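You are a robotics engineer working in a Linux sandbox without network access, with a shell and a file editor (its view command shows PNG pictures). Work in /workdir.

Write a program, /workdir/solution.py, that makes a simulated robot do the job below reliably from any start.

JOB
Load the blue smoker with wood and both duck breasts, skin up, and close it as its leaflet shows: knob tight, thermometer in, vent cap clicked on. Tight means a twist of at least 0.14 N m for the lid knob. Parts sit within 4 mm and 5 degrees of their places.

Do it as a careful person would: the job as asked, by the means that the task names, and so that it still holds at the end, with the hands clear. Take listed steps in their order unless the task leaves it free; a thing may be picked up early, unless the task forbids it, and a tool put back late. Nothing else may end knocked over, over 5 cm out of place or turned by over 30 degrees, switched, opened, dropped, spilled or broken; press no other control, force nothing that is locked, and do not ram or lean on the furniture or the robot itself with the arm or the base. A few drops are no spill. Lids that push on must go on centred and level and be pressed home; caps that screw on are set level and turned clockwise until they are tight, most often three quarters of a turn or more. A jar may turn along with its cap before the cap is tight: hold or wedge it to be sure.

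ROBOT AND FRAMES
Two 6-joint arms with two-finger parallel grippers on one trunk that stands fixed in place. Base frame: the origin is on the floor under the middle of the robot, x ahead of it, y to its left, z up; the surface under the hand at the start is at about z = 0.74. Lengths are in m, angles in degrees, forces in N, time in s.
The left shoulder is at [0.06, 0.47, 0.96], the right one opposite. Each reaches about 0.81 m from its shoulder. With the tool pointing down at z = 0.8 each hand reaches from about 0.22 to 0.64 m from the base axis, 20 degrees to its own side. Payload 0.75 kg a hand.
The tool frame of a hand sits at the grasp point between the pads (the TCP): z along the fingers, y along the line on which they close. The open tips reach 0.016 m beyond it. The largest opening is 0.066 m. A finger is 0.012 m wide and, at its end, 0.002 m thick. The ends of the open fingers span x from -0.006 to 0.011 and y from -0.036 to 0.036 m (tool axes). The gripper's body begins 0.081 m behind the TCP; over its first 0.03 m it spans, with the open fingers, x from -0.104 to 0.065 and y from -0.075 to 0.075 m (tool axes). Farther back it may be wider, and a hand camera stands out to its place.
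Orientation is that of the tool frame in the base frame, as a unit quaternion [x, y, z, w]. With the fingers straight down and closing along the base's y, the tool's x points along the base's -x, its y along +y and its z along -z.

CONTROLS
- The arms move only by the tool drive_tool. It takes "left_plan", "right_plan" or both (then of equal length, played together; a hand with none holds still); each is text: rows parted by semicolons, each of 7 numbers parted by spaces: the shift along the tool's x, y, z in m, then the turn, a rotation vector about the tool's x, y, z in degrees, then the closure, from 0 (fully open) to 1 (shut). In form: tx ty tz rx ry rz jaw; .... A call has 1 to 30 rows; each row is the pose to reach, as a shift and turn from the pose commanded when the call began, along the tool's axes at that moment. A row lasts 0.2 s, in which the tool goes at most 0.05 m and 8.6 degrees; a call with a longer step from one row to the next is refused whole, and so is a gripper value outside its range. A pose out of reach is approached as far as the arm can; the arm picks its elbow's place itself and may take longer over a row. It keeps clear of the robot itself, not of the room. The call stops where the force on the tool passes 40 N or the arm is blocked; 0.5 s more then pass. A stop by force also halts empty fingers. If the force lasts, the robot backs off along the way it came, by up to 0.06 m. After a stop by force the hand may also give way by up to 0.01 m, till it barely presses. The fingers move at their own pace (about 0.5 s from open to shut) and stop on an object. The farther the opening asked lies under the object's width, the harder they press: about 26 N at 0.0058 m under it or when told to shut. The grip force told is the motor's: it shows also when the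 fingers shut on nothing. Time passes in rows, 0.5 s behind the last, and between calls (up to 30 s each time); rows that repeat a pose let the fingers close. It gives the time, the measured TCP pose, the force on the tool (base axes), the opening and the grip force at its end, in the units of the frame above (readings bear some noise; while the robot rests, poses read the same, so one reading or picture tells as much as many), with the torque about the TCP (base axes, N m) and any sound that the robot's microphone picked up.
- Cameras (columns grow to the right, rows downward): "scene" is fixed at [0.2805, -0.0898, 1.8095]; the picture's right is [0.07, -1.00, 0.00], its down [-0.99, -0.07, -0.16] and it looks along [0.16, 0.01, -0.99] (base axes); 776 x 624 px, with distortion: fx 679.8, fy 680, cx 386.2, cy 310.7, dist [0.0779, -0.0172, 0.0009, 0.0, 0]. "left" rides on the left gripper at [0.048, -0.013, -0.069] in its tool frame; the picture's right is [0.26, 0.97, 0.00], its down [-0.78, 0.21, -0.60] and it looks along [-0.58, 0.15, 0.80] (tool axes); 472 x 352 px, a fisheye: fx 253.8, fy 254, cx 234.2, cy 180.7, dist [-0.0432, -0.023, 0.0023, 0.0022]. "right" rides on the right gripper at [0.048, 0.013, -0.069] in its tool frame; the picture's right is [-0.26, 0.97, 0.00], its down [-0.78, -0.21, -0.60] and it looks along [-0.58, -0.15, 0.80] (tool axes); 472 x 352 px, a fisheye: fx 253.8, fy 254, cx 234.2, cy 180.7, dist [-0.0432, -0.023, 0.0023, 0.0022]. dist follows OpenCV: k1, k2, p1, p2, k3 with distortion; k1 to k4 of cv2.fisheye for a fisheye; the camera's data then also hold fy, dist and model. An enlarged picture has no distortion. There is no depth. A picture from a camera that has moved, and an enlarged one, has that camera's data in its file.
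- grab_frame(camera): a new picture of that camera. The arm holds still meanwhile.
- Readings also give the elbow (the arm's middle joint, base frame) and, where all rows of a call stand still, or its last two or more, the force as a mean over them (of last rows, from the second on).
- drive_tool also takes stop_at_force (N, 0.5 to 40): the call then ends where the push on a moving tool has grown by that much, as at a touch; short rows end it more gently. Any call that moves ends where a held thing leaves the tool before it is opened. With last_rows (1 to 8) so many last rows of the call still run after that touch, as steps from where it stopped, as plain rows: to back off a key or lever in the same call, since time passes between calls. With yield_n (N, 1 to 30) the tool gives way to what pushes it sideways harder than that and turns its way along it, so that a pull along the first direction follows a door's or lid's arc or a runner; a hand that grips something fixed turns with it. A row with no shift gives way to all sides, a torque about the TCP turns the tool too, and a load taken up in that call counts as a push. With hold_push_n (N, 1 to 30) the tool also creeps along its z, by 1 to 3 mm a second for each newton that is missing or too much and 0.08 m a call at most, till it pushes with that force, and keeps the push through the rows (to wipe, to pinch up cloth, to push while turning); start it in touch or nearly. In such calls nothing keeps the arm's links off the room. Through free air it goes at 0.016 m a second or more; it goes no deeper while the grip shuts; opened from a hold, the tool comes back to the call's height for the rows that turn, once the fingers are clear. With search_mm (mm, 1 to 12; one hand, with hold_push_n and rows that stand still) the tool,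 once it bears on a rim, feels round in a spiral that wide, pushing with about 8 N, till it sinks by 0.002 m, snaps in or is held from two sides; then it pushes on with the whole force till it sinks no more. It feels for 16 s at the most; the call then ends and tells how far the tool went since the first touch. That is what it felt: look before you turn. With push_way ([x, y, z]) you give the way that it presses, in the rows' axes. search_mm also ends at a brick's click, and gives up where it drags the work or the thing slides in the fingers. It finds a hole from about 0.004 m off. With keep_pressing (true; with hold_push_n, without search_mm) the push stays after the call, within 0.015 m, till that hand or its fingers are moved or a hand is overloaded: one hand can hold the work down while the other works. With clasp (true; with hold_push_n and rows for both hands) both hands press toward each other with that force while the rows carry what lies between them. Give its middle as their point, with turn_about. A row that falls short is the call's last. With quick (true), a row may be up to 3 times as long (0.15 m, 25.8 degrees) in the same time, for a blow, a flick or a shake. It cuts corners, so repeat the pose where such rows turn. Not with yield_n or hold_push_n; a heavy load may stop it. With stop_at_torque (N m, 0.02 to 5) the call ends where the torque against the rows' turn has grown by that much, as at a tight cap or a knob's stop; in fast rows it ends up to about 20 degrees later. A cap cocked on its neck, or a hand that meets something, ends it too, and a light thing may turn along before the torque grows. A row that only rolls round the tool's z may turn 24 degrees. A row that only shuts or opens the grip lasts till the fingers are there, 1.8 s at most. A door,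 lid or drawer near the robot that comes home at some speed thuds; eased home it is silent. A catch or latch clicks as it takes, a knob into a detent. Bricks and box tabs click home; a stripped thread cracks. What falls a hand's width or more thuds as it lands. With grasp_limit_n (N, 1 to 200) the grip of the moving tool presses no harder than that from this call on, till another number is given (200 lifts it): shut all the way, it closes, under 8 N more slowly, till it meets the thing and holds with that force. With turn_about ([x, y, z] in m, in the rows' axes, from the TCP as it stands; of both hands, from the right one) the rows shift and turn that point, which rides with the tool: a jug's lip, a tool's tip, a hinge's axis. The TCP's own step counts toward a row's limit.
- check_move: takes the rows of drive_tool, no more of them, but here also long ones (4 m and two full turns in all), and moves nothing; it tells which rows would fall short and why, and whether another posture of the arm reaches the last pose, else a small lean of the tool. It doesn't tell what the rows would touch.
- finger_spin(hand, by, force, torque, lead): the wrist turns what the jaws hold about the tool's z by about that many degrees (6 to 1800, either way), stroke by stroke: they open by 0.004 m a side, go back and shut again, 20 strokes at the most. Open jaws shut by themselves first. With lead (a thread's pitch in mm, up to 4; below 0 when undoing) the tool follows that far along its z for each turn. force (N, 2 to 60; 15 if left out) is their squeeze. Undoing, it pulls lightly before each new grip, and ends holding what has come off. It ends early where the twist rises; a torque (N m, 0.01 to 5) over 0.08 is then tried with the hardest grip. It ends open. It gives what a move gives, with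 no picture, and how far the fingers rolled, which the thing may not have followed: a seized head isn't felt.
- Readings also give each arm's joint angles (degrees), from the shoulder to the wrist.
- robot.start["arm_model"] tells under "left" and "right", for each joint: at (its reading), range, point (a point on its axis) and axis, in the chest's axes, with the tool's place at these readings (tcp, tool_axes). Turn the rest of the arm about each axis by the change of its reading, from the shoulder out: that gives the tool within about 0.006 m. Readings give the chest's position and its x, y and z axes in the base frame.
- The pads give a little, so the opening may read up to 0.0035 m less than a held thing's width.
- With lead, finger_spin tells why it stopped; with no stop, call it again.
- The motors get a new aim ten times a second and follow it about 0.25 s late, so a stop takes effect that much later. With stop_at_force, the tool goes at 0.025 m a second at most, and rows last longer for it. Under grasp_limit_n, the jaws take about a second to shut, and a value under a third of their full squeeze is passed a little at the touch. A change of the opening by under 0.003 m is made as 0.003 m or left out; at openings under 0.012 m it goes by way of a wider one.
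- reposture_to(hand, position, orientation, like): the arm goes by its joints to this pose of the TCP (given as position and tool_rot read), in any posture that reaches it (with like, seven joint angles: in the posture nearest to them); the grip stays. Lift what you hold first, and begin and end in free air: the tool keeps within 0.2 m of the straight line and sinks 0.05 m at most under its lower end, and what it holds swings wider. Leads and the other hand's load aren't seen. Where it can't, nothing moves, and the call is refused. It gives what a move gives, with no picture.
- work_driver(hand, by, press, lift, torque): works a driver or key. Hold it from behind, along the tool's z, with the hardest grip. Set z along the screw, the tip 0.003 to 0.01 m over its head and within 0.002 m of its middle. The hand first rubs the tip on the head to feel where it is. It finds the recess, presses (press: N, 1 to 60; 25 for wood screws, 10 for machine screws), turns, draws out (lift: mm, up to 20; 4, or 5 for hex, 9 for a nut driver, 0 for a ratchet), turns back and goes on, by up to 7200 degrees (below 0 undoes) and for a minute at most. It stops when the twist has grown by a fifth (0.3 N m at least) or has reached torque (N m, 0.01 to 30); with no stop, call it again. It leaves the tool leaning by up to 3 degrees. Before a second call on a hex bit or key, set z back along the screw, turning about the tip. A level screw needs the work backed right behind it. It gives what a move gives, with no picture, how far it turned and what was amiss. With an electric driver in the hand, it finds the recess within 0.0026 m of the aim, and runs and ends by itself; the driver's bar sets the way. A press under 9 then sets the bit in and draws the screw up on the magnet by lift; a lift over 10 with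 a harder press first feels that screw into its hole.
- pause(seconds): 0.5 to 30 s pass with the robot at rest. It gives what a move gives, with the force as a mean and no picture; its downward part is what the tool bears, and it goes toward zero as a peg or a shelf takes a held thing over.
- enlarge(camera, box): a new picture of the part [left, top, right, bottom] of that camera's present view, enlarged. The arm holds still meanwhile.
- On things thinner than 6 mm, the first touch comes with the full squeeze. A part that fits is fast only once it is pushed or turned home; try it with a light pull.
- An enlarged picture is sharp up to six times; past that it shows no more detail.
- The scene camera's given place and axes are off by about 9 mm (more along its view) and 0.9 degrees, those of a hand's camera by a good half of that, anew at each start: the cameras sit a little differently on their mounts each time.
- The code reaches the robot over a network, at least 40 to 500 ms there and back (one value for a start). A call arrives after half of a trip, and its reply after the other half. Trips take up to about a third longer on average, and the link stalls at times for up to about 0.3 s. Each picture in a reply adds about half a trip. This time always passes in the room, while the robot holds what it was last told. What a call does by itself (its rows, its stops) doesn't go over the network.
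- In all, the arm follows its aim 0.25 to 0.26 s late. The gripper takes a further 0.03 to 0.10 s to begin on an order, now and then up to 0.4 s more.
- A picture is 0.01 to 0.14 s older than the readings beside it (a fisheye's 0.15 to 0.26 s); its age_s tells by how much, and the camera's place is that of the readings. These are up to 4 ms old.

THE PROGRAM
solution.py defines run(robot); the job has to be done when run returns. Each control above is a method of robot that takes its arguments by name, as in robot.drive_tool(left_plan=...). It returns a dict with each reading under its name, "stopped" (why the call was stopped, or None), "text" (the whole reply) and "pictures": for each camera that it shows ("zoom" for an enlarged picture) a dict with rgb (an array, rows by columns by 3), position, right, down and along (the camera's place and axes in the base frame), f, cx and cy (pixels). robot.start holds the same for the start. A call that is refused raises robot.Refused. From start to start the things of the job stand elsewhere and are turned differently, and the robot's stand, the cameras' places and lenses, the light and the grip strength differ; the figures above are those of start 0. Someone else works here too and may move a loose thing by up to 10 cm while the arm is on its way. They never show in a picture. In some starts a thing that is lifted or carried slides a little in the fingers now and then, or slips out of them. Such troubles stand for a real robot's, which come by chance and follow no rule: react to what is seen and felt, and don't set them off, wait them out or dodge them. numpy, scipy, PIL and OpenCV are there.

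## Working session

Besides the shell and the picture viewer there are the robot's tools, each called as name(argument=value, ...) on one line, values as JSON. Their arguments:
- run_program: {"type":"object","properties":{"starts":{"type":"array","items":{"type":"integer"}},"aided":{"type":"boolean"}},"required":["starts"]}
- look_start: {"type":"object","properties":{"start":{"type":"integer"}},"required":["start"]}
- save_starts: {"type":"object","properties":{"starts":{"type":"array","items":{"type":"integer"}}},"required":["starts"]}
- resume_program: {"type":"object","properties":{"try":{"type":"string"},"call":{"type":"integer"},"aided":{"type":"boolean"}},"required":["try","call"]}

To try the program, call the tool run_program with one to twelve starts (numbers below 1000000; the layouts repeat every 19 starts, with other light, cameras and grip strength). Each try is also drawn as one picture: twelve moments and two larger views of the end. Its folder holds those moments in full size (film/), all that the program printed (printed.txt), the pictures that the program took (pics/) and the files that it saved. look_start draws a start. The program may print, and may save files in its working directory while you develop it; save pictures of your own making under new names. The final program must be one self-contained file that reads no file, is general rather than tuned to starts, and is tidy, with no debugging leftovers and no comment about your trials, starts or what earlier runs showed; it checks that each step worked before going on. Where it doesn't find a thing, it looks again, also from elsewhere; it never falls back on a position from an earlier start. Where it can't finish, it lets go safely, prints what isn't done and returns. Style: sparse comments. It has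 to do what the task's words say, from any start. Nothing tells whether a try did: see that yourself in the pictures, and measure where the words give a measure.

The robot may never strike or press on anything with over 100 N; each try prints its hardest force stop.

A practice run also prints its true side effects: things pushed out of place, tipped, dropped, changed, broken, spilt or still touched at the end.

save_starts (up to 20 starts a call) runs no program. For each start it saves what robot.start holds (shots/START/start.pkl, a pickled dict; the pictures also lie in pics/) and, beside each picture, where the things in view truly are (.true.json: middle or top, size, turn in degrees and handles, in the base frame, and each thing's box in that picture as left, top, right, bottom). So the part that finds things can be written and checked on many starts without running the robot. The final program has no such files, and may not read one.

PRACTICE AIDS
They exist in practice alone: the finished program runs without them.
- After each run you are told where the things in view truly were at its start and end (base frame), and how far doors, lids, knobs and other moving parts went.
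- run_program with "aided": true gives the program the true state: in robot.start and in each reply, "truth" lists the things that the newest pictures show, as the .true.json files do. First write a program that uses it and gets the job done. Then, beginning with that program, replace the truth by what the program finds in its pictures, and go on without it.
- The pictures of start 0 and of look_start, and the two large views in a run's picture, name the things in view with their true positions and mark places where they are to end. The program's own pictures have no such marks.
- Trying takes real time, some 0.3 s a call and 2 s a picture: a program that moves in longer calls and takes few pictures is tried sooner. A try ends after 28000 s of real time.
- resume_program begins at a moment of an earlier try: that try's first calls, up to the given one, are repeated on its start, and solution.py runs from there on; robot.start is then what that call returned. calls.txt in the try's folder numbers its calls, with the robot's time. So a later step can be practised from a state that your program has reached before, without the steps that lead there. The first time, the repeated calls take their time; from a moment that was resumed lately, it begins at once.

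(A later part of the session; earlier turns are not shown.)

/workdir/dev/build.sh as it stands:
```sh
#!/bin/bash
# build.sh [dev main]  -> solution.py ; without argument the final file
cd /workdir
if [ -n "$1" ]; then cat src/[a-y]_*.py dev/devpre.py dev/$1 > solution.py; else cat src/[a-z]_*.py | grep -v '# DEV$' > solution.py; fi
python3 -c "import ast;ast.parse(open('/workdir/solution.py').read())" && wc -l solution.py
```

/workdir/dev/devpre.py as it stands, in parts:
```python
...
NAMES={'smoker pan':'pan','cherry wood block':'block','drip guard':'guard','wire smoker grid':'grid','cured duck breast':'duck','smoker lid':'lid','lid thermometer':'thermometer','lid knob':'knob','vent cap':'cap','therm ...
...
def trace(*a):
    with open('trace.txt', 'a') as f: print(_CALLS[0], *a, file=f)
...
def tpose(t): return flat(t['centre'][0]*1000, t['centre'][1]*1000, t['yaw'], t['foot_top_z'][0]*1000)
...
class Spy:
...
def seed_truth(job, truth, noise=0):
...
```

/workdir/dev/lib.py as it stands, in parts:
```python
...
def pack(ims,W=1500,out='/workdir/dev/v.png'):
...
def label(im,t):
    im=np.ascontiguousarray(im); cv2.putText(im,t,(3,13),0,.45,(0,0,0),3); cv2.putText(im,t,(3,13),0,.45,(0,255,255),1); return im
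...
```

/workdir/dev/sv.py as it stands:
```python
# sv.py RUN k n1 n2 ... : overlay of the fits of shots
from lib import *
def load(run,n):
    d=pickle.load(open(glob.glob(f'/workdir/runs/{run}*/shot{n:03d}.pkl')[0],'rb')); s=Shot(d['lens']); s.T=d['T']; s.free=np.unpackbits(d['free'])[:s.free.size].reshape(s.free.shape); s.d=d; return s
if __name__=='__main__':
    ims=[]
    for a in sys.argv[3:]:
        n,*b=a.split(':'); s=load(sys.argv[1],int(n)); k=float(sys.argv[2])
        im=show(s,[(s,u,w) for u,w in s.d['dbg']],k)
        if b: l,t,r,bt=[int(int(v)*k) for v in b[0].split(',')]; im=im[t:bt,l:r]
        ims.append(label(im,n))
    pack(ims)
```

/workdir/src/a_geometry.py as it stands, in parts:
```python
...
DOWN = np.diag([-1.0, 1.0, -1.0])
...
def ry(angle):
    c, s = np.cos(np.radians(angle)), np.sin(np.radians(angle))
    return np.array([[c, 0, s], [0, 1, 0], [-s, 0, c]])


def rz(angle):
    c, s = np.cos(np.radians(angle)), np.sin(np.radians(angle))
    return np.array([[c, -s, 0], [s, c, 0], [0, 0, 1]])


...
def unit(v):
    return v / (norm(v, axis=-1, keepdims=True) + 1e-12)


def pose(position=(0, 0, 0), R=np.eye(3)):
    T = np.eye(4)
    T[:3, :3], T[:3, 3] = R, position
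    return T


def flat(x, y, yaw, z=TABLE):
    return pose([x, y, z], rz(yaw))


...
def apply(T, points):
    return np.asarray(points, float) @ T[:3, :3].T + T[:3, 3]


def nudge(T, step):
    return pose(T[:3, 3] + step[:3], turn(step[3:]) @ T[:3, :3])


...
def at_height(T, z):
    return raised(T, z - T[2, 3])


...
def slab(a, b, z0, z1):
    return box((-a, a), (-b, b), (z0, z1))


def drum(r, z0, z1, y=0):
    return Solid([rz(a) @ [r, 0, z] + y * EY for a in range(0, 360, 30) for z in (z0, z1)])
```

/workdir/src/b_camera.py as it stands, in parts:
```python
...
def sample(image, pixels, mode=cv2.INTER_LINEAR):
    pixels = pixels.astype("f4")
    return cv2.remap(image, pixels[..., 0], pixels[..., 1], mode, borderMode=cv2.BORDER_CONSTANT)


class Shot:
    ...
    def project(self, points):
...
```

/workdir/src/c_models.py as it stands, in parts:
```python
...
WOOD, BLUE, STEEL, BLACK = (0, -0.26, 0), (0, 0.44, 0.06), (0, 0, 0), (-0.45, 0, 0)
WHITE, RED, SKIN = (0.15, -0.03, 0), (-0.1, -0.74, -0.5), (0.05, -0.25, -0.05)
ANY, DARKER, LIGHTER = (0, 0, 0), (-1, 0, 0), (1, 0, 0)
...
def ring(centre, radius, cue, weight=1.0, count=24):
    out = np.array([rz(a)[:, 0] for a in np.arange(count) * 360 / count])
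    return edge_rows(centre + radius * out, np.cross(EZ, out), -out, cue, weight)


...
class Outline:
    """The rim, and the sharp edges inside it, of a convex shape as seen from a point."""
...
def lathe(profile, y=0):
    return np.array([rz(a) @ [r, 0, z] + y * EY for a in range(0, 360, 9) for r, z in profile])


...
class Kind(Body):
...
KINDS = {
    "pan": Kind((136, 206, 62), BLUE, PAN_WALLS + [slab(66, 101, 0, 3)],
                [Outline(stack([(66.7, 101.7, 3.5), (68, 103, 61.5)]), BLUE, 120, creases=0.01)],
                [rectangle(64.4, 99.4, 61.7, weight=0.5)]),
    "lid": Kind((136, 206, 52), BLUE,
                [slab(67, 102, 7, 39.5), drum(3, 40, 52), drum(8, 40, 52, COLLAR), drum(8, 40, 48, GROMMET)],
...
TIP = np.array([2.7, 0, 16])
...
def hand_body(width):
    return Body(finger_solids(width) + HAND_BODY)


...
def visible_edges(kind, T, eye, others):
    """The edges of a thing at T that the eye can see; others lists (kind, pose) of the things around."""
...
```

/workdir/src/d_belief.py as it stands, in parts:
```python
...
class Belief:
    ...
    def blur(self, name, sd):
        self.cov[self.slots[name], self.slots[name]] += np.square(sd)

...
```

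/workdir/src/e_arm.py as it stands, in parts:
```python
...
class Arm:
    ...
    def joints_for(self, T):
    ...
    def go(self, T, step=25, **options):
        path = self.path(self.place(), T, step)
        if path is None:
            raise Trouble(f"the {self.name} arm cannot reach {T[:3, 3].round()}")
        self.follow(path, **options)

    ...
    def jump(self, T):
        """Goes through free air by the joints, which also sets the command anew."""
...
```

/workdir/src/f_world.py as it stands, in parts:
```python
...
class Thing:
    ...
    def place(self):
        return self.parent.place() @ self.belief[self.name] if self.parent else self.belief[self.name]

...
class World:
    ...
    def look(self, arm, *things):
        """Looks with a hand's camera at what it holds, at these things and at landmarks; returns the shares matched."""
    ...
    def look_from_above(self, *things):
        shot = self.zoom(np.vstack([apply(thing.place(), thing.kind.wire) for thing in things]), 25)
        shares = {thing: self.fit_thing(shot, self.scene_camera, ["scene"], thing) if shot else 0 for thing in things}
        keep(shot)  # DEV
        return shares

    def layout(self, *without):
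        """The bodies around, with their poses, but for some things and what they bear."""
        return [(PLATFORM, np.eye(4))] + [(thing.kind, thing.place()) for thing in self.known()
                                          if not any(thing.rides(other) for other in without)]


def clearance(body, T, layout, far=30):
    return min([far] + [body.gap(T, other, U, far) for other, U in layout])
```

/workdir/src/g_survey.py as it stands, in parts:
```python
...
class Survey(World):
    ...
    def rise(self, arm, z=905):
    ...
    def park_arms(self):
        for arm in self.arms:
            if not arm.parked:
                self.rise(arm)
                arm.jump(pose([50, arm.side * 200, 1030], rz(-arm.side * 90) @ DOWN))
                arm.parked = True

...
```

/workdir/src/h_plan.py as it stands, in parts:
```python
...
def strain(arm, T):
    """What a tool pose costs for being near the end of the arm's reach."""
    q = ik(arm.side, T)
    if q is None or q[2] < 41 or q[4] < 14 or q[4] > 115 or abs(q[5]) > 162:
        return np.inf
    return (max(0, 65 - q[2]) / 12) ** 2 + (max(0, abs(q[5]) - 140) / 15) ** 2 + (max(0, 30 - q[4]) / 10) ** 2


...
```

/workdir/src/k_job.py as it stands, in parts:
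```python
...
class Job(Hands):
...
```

View /workdir/dev/v.png

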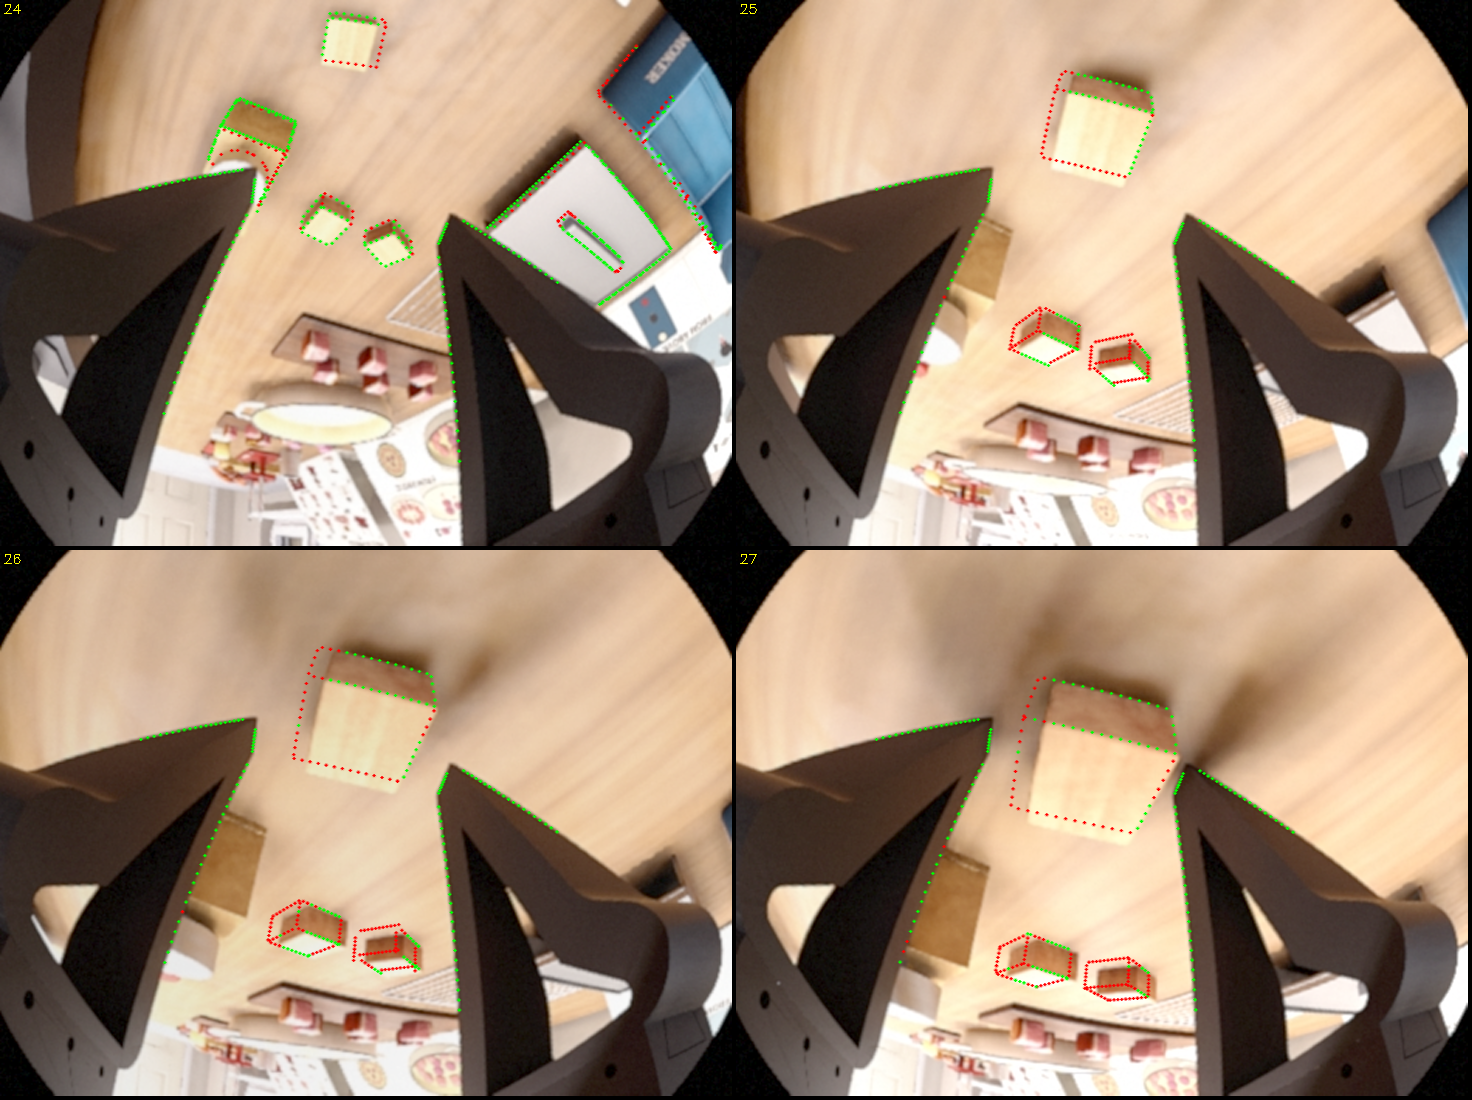

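```bash
cd /workdir && cat > dev/main_b.py <<'E'

def run(robot):
    robot=Spy(robot); j=_JOB[0]=Job(robot); j.park_arms()
    r=robot.grab_frame(camera='scene'); seed_truth(j,r['truth'])
    for n in ('pan','lid','guard','grid','board','stand','block 1','block 2','block 3','knob','duck 1','duck 2','cap','thermometer'): j.look_from_above(j.things[n])
    for n in ('block 1','block 2','block 3','knob','cap','thermometer','duck 1','duck 2'):
        t=j.things[n]; top=t.place()[:3,3]+[0,0,t.kind.size[2]]
        arm=j.arms[0 if top[1]>-20 else 1]; cnt=0
        for yaw,lean in ((0,0),(60,10),(120,0),(180,25),(240,0),(300,10),(30,25),(150,20),(270,25),(330,-10),(90,30),(210,35)):
            R=rz(yaw)@ry(-lean)@DOWN; T=pose(top+[0,0,12]-R@(TIP+[-8,0,0]),R)
            if strain(arm,T)>4 or clearance(hand_body(66),T,j.layout())<9 or arm.joints_for(at_height(T,900)) is None or cnt>=(3 if t.sort=='block' else 6): continue
            cnt+=1
            try:
                arm.jump(at_height(T,900)); j.look(arm); arm.go(T); j.belief.blur(t.name,[1,1,0,0,0,2]); j.look(arm,t); trace('VIEW',n,_N[0]); j.rise(arm,890)
            except Trouble as e: print('!!!',e)
        j.park_arms()
E
dev/build.sh main_b.py
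```

```text
1567 solution.py
```

run_program(starts=[8], aided=true)

```text
start 8: the program ran to its end; ended at 340 s after 223 calls; force stops 0; side effects: none; picture: runs/018_start8/film.png
truly, at the start (base frame, m): smoker pan middle [0.586, -0.045, 0.771], turned -91.0 degrees; cherry wood block middle [0.399, -0.071, 0.748], turned 2.0 degrees; cherry wood block middle [0.344, -0.223, 0.748], turned 157.0 degrees; cherry wood block middle [0.325, -0.124, 0.748], turned 43.0 degrees; drip guard middle [0.593, -0.188, 0.758], turned -90.0 degrees; wire smoker grid middle [0.592, -0.342, 0.755], turned -84.0 degrees; cured duck breast middle [0.416, 0.175, 0.761], turned -93.0 degrees; cured duck breast middle [0.414, 0.031, 0.761], turned -89.0 degrees; smoker lid middle [0.596, 0.12, 0.766], turned -89.0 degrees; lid thermometer middle [0.449, -0.158, 0.772], turned -97.0 degrees; lid knob middle [0.337, -0.286, 0.754], turned -13.0 degrees; vent cap middle [0.444, -0.198, 0.788], turned 83.0 degrees; thermometer stand middle [0.447, -0.176, 0.76], turned -97.0 degrees; narrow meat board middle [0.415, 0.103, 0.744], turned -91.0 degrees; smoked duck chunk middle [0.449, -0.474, 0.762], turned 99.0 degrees; smoked duck chunk middle [0.523, -0.474, 0.762], turned 90.0 degrees
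truly, at the end (base frame, m): smoker pan middle [0.586, -0.045, 0.771], turned -91.0 degrees; cherry wood block middle [0.399, -0.071, 0.748], turned 2.0 degrees; cherry wood block middle [0.344, -0.223, 0.748], turned 157.0 degrees; cherry wood block middle [0.325, -0.124, 0.748], turned 43.0 degrees; drip guard middle [0.593, -0.188, 0.758], turned -90.0 degrees; wire smoker grid middle [0.592, -0.342, 0.755], turned -84.0 degrees; cured duck breast middle [0.416, 0.175, 0.761], turned -93.0 degrees; cured duck breast middle [0.414, 0.031, 0.761], turned -89.0 degrees; smoker lid middle [0.596, 0.12, 0.766], turned -89.0 degrees; lid thermometer middle [0.449, -0.158, 0.772], turned -97.0 degrees; lid knob middle [0.337, -0.286, 0.754], turned -13.0 degrees; vent cap middle [0.444, -0.198, 0.788], turned 83.0 degrees
```

```bash
cd /workdir/dev && grep VIEW ../runs/018_start8/trace.txt | awk '{$1="";$2="";print}' | tr '\n' ';' && cat > crops.py <<'E'
# crops.py RUN size name:n,n,n ... : crops round a thing, with the believed model drawn (suffix - : no overlay)
from sv import *
def crop(s,name,size,overlay=True,T=None,kind=None,pad=14):
    sort,U,_=s.d['state'][name]; T=U if T is None else T; kind=kind or KINDS[sort]
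    u=s.project(apply(T,kind.wire)); lo=np.maximum(0,u.min(0)-pad*(1 if s.fisheye else 3)).astype(int); hi=np.minimum(s.size,u.max(0)+pad*(1 if s.fisheye else 3)).astype(int)
    k=size/(hi-lo).max(); im=(255*(s.lens['rgb'][lo[1]:hi[1],lo[0]:hi[0],::-1]/255)**.8).astype('u1'); im=cv2.resize(im,None,fx=k,fy=k,interpolation=cv2.INTER_CUBIC if k>1 else cv2.INTER_AREA)
    if overlay:
        for x in (s.project(apply(T,visible_edges(kind,T,s.T[:3,3],[])[:,:3]))-lo+.5)*k-.5: cv2.circle(im,(int(x[0]*8),int(x[1]*8)),7,(0,255,0),-1,cv2.LINE_AA,3)
    return im
if __name__=='__main__':
    ims=[]
    for a in sys.argv[3:]:
        name,ns=a.split(':')
        for n in ns.split(','): ims.append(label(crop(load(sys.argv[1],int(n.rstrip('-'))),name.replace('_',' '),int(sys.argv[2]),n[-1]!='-'),n))
    pack(ims)
E
```

```text
  block 1 16;  block 1 18;  block 1 20;  block 2 22;  block 2 24;  block 2 26;  block 3 28;  block 3 30;  block 3 32;  knob 34;  knob 36;  knob 38;  knob 40;  knob 42;  knob 44;  cap 46;  cap 48;  cap 50;  cap 52;  cap 54;  cap 56;  thermometer 58;  thermometer 60;  thermometer 62;  thermometer 64;  thermometer 66;  thermometer 68;  duck 1 70;  duck 1 72;  duck 1 74;  duck 1 76;  duck 1 78;  duck 1 80;  duck 2 82;  duck 2 84;  duck 2 86;  duck 2 88;  duck 2 90;
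```

```bash
cd /workdir/dev && python3 crops.py 018 240 block_1:7,16,18,20 block_2:8,22 knob:10,34,36,38,40,44 cap:13,46,48,50,52,54 thermometer:14,58,60,62,64,66 duck_1:11,70,72,74,76,78 && echo ok
```

```text
ok
```

View /workdir/dev/v.png

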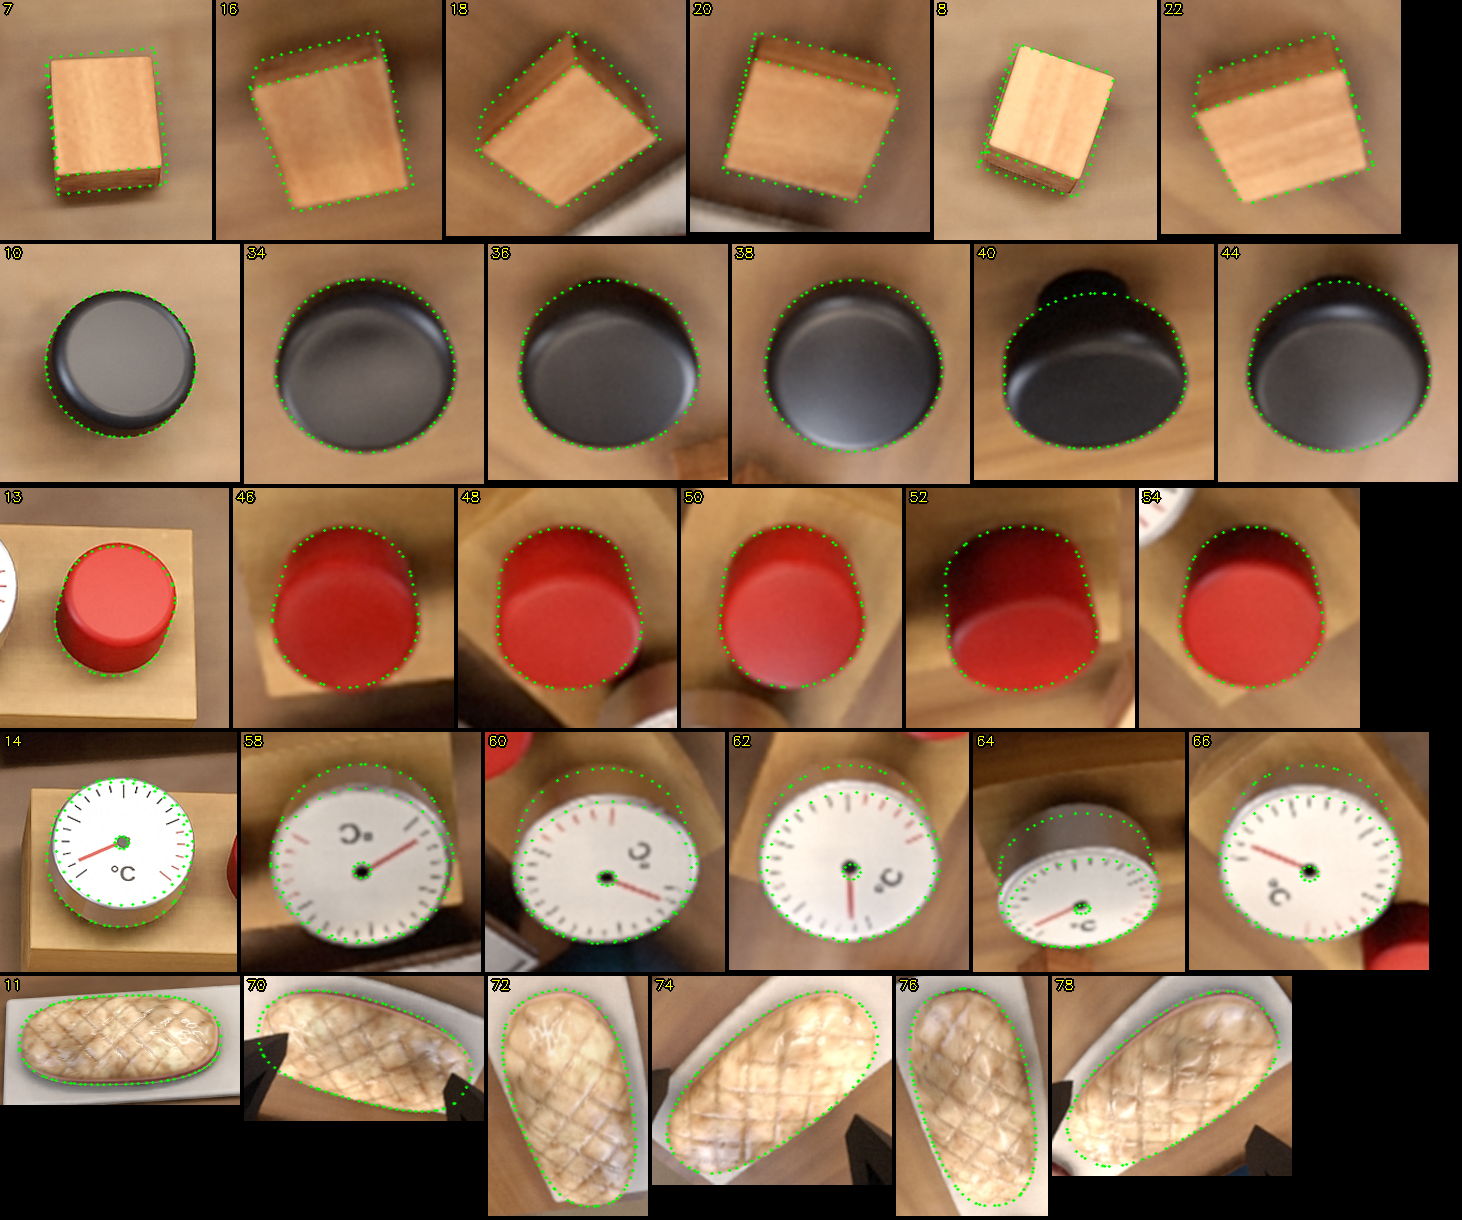

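```bash
cd /workdir/dev && cat > ba.py <<'E'
# shape refinement: adjust(make_kind, p0, sd0, views) ; views = [(shot, T, others, pose_sd)]
from crops import *
from scipy.spatial import cKDTree
def model_px(s,kind,T,others):
    e=visible_edges(kind,T,s.T[:3,3],others); P=apply(T,e[:,:3]); u=s.project(P)
    t=unit(s.project(P+.1*e[:,3:6]@T[:3,:3].T)-u); n=np.c_[-t[:,1],t[:,0]]
    n*=np.sign(((s.project(P+.1*e[:,6:9]@T[:3,:3].T)-u)*n).sum(1))[:,None]
    return e,u,n
def measure(s,kind,T,others,reach):
    e,u,n=model_px(s,kind,T,others); mm=s.lens['f']/norm(T[:3,3]-s.T[:3,3]); pitch=.5; half=int(max(reach*mm,2)/pitch)+1
    off=np.arange(-half-2,half+3)*pitch; L=u[:,None]+n[:,None]*off[:,None]
    pr=sample(s.tones,L); sl=pr[:,4:]-pr[:,:-4]; cue=e[:,None,9:12]; fr=sample(s.free,L,cv2.INTER_NEAREST); size=norm(sl,axis=2)
    r=np.where(cue.any(2),np.maximum((sl*cue).sum(2),0)+.15*size,size)*fr[:,4:]*fr[:,:-4]
    k=np.clip((r*np.exp(-(off[2:-2]/(half*pitch))**2)).argmax(1),1,2*half-1); i=np.arange(len(u))
    for _ in range(2): k=np.clip(k+(r[i,k+1]>r[i,k])-1*(r[i,k-1]>r[i,k]),1,2*half-1)
    a,b,c=(r[i,k+d] for d in(-1,0,1)); sh=(k-half+np.clip((c-a)/(4*b-2*a-2*c+1e-6),-1,1))*pitch
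    w=e[:,12]*b**2/(b**2+.04**2)*(b>=a)*(b>=c); ok=w>.05
    return (u+n*sh[:,None])[ok],n[ok],w[ok],u[ok],max(.7,.25*mm),e[:,12][fr[:,half+2]>0].sum()
def resid(s,kind,T,others,m):
    e,u,n=model_px(s,kind,T,others); _,j=cKDTree(np.c_[u,n*6]).query(np.c_[m[3],m[1]*6])
    return ((m[0]-u[j])*n[j]).sum(1)/m[4]
def adjust(make,p,sd,views,reaches=(2,1.5,1,1,.8,.8),verbose=True):
    p0=np.array(p,float); p=p0.copy(); sd=np.array(sd,float); Z=[np.zeros(6) for v in views]; n=len(p)
    for reach in reaches:
        kind=make(p); ks=[make(p+np.eye(n)[i]*.02*min(1,sd[i])) for i in range(n)]; A=np.diag(1/sd**2); b=(p0-p)/sd**2; back=[]; shares=[]
        for (s,T0,others,psd),z in zip(views,Z):
            T=nudge(T0,z); m=measure(s,kind,T,others,reach)
            if len(m[0])<10: back.append(None); shares.append(0); continue
            r=resid(s,kind,T,others,m); w=m[2]/(1+(r/(2*reach))**2)**2/4; shares.append((m[2]*(abs(r)<1.7)).sum()/m[5])
            Jp=np.array([np.clip((resid(s,k,T,others,m)-r)/(.02*min(1,sd[i])),-40,40) for i,k in enumerate(ks)]).T
            Jz=np.array([np.clip((resid(s,kind,nudge(T,d*.02),others,m)-r)/.02,-40,40) for d in np.eye(6)]).T
            C=inv(Jz.T@(Jz*w[:,None])+np.diag(1/np.square(psd))); B=Jp.T@(Jz*w[:,None]); g=-Jz.T@(w*r)-z/np.square(psd)
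            A+=Jp.T@(Jp*w[:,None])-B@C@B.T; b+=-Jp.T@(w*r)-B@C@g; back.append((C,B,g))
        d=np.linalg.solve(A,b); p+=d
        for z,x in zip(Z,back):
            if x: z+=x[0]@(x[2]-x[1].T@d)
        if verbose>1: print(p,np.mean(shares))
    if verbose: print('p',p,'\nsd',np.sqrt(np.diag(inv(A))),'\nshares',np.array(shares))
    return p,[nudge(v[1],z) for v,z in zip(views,Z)]
def view(run,n,name,psd=(1.5,1.5,1.5,.5,.5,2),truth_yaw=False):
    s=load(run,n); sort,T,_=s.d['state'][name]
    others=[(KINDS[v[0]],v[1]) for k,v in s.d['state'].items() if k!=name and norm(v[1][:3,3]-T[:3,3])<300 and norm(v[1][:2,3]-[400,0])>1e-6]
    if truth_yaw:
        t=min([t for t in s.d['truth'] if NAMES.get(t['name'])==sort],key=lambda t:norm(tpose(t)[:2,3]-T[:2,3])); T=flat(*T[:2,3],t['yaw'],T[2,3]); psd=list(psd[:5])+[.4]
    s.name=name; return s,T,others,np.array(psd,float)
def sheet(views,Ts,kind,size=240): pack([crop(v[0],v[0].name,size,True,T,kind) for v,T in zip(views,Ts)])
E
cat > t6.py <<'E'
from ba import *
sg=np.array([[1,1],[-1,1],[-1,-1],[1,-1]])
def make(p):
    c=np.vstack([np.c_[p[:8].reshape(4,2)*sg,np.full(4,p[16])],np.c_[p[8:16].reshape(4,2)*sg,np.full(4,p[17])]])
    return Kind((32,28,17),WOOD,[slab(14,12,0,16)],[Outline(c,WOOD,100,creases=1)])
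V=[];TT=[]
for name,ns in (('block 1',(7,15,16,17,18,19,20)),('block 2',(8,21,22,23,24,25,26)),('block 3',(9,27,28,29,30,31,32))):
    v=[view('018',n,name,(1,1,.7,.3,.3,1),True) for n in ns]; V+=v
    p,T=adjust(make,[15.3,13.3]*8+[17,0],[1]*16+[.5,.3],v)
p,T=adjust(make,[15.3,13.3]*8+[17,0],[1]*16+[.5,.3],V)
E
time python3 t6.py
```

```text
p [15.7 12.3 15.  14.4 16.  12.7 14.1 13.7 15.2 12.1 14.5 13.2 15.5 12.6 14.4 13.4 17.1  0. ] 
sd [0.2 0.3 0.1 0.3 0.2 0.3 0.3 0.3 1.  0.4 0.3 0.6 0.1 0.4 0.3 0.4 0.4 0.3] 
shares [0.9 0.8 0.9 0.8 0.9 0.9 0.9]
p [16.1 12.4 14.8 14.4 15.7 12.6 14.  13.5 15.5 12.1 14.5 13.6 15.3 12.1 14.2 12.7 16.7  0.1] 
sd [0.3 0.3 0.3 0.3 0.3 0.3 0.3 0.3 0.4 0.4 0.4 0.4 0.4 0.4 0.5 0.4 0.3 0.3] 
shares [0.9 0.9 0.9 0.7 0.8 0.9 0.8]
p [15.8 12.2 14.9 14.3 16.1 12.6 13.9 13.6 15.1 12.2 14.7 13.7 15.7 12.7 15.  13.6 16.5  0.1] 
sd [0.3 0.3 0.3 0.3 0.3 0.3 0.3 0.3 0.6 0.4 0.3 0.3 0.3 0.4 0.9 0.5 0.3 0.3] 
shares [0.9 0.7 0.9 0.9 0.9 0.9 0.8]
p [15.9 12.3 14.9 14.4 16.  12.6 13.9 13.6 15.4 12.  14.6 13.8 15.6 12.5 13.9 13.5 16.8  0.2] 
sd [0.2 0.2 0.2 0.2 0.2 0.2 0.2 0.2 0.  0.3 0.2 0.3 0.2 0.3 0.3 0.3 0.2 0.2] 
shares [0.9 0.8 0.9 0.8 0.9 0.9 0.9 0.8 0.9 0.9 0.7 0.8 0.9 0.8 0.9 0.8 0.9 0.9 0.9 0.9 0.9]
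real	0m11.296s
user	0m10.794s
sys	0m0.141s
```

```bash
cd /workdir/dev && cat > t7.py <<'E'
from ba import *
def shape(p):
    a,b,taper,power,x0,y0,bend,s0,s1,z1,z2,s3,t3,z3,slope=p
    t=np.radians(np.arange(0,360,7.5)); x,y=(np.sign(v)*abs(v)**(2/power) for v in (np.cos(t),np.sin(t)))
    y=y*(1+taper*x)+bend*x*x
    return np.vstack([np.c_[x0+x*(a-i),y0+y*(b-k),z*(1+slope*x*(a-i)/a)] for i,k,z in ((s0,s0,0),(0,0,z1),(0,0,z2),(s1,s1,(z2+z3)/2+1),(s3,t3,z3))])
def make(p): return Kind((112,50,26),SKIN,[slab(40,15,0,15)],[Outline(shape(p),SKIN,120)])
V=[]
for name,ns in (('duck 1',[11]+list(range(69,81))),('duck 2',[12]+list(range(81,91)))):
    v=[view('018',n,name,(1,1,.7,.3,.3,1),True) for n in ns]; V+=v
p,T=adjust(make,[55,24,0,2.6,0,0,0,3,3.5,4,13,16,9,24,0],[1.5,1.5,.1,.4,.7,.7,.05,2,2,2,3,6,4,1.5,.1],V,(3,2.5,2,1.5,1.5,1,1,1))
print(shape(p).min(0),shape(p).max(0))
k=make(p); ims=[crop(v[0],v[0].name,330,True,t,k) for v,t in list(zip(V,T))[0:24:3]]
def tshape(p):
    r,z0,rf,zf,zh=p
    return Kind((36,36,53),STEEL,[drum(16,41,51)],[Outline(lathe([(r,z0),(r,zf)]),STEEL,50,.7)],[ring([0,0,zf],rf,LIGHTER,count=36),ring([0,0,zh],1.7,DARKER,count=10)])
v=[view('018',n,'thermometer',(1,1,.7,.3,.3,1)) for n in [14]+list(range(57,69))]
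p,T=adjust(tshape,[18,40,17.7,52,53],[.2,1,.5,1,1],v); ims+=[crop(x[0],x[0].name,280,True,t,tshape(p)) for x,t in list(zip(v,T))[0:13:2]]
def kshape(p):
    r,z0,z1,c0,c1,rn=p
    return Kind((36,36,28),BLACK,[drum(16,15,27)],[Outline(lathe([(r-c0,z0),(r-.3*c0,z0+.3*c0),(r,z0+c0),(r,z1-c1),(r-.3*c1,z1-.3*c1),(r-c1,z1)]),BLACK,60),Outline(lathe([(rn,0),(rn,14)]),BLACK,40)])
v=[view('018',n,'knob',(1,1,.7,.3,.3,1)) for n in [10]+list(range(33,45))]
p,T=adjust(kshape,[18,14,28,3,3,10],[.3,2,.5,1,1,2],v); ims+=[crop(x[0],x[0].name,280,True,t,kshape(p)) for x,t in list(zip(v,T))[7:10]]
def cshape(p):
    r,r1,z1,c=p
    return Kind((24,24,17),RED,[drum(11,0,16)],[Outline(lathe([(r,0),(r1,z1-c),(r1-.3*c,z1-.3*c),(r1-c,z1)]),RED,50)])
v=[view('018',n,'cap',(1,1,.7,.3,.3,1)) for n in [13]+list(range(45,57))]
p,T=adjust(cshape,[12,12,17,1.5],[.3,.3,.5,1],v)
pack(ims)
E
time python3 t7.py
```

```text
p [55.6 25.2 -0.   2.7  0.   0.  -0.   3.   2.4  6.1 10.8 16.   9.  24.5  0. ] 
sd [0.1 0.1 0.  0.  0.2 0.2 0.  2.  0.1 0.  0.5 6.  4.  0.6 0. ] 
shares [0.9 0.8 0.9 0.8 0.7 0.8 0.7 0.8 0.7 0.8 0.8 0.8 0.7 0.9 0.8 0.9 0.8 0.8 0.9 0.8 0.8 0.8 0.9 0.8]
[-55.6 -25.2   0. ] [55.7 25.2 24.8]
p [18.  40.  17.8 52.4 52.8] 
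sd [0.  0.  0.  0.  0.3] 
shares [0.9 0.9 0.7 0.7 0.7 0.9 0.8 0.8 0.6 0.8 0.7 0.8 0.8]
p [17.9 14.1 28.   3.   3.  10.1] 
sd [0.  0.1 0.2 0.  0.  0. ] 
shares [0.9 1.  0.9 1.  0.7 1.  0.8 0.9 0.8 1.  0.9 1.  0.7]
p [11.9 11.9 16.9  1.6] 
sd [0.  0.  0.  0.1] 
shares [1.  1.  0.8 0.9 0.8 0.9 0.9 0.9 1.  1.  1.  1.  1. ]
real	0m11.462s
user	0m11.359s
sys	0m0.178s
```

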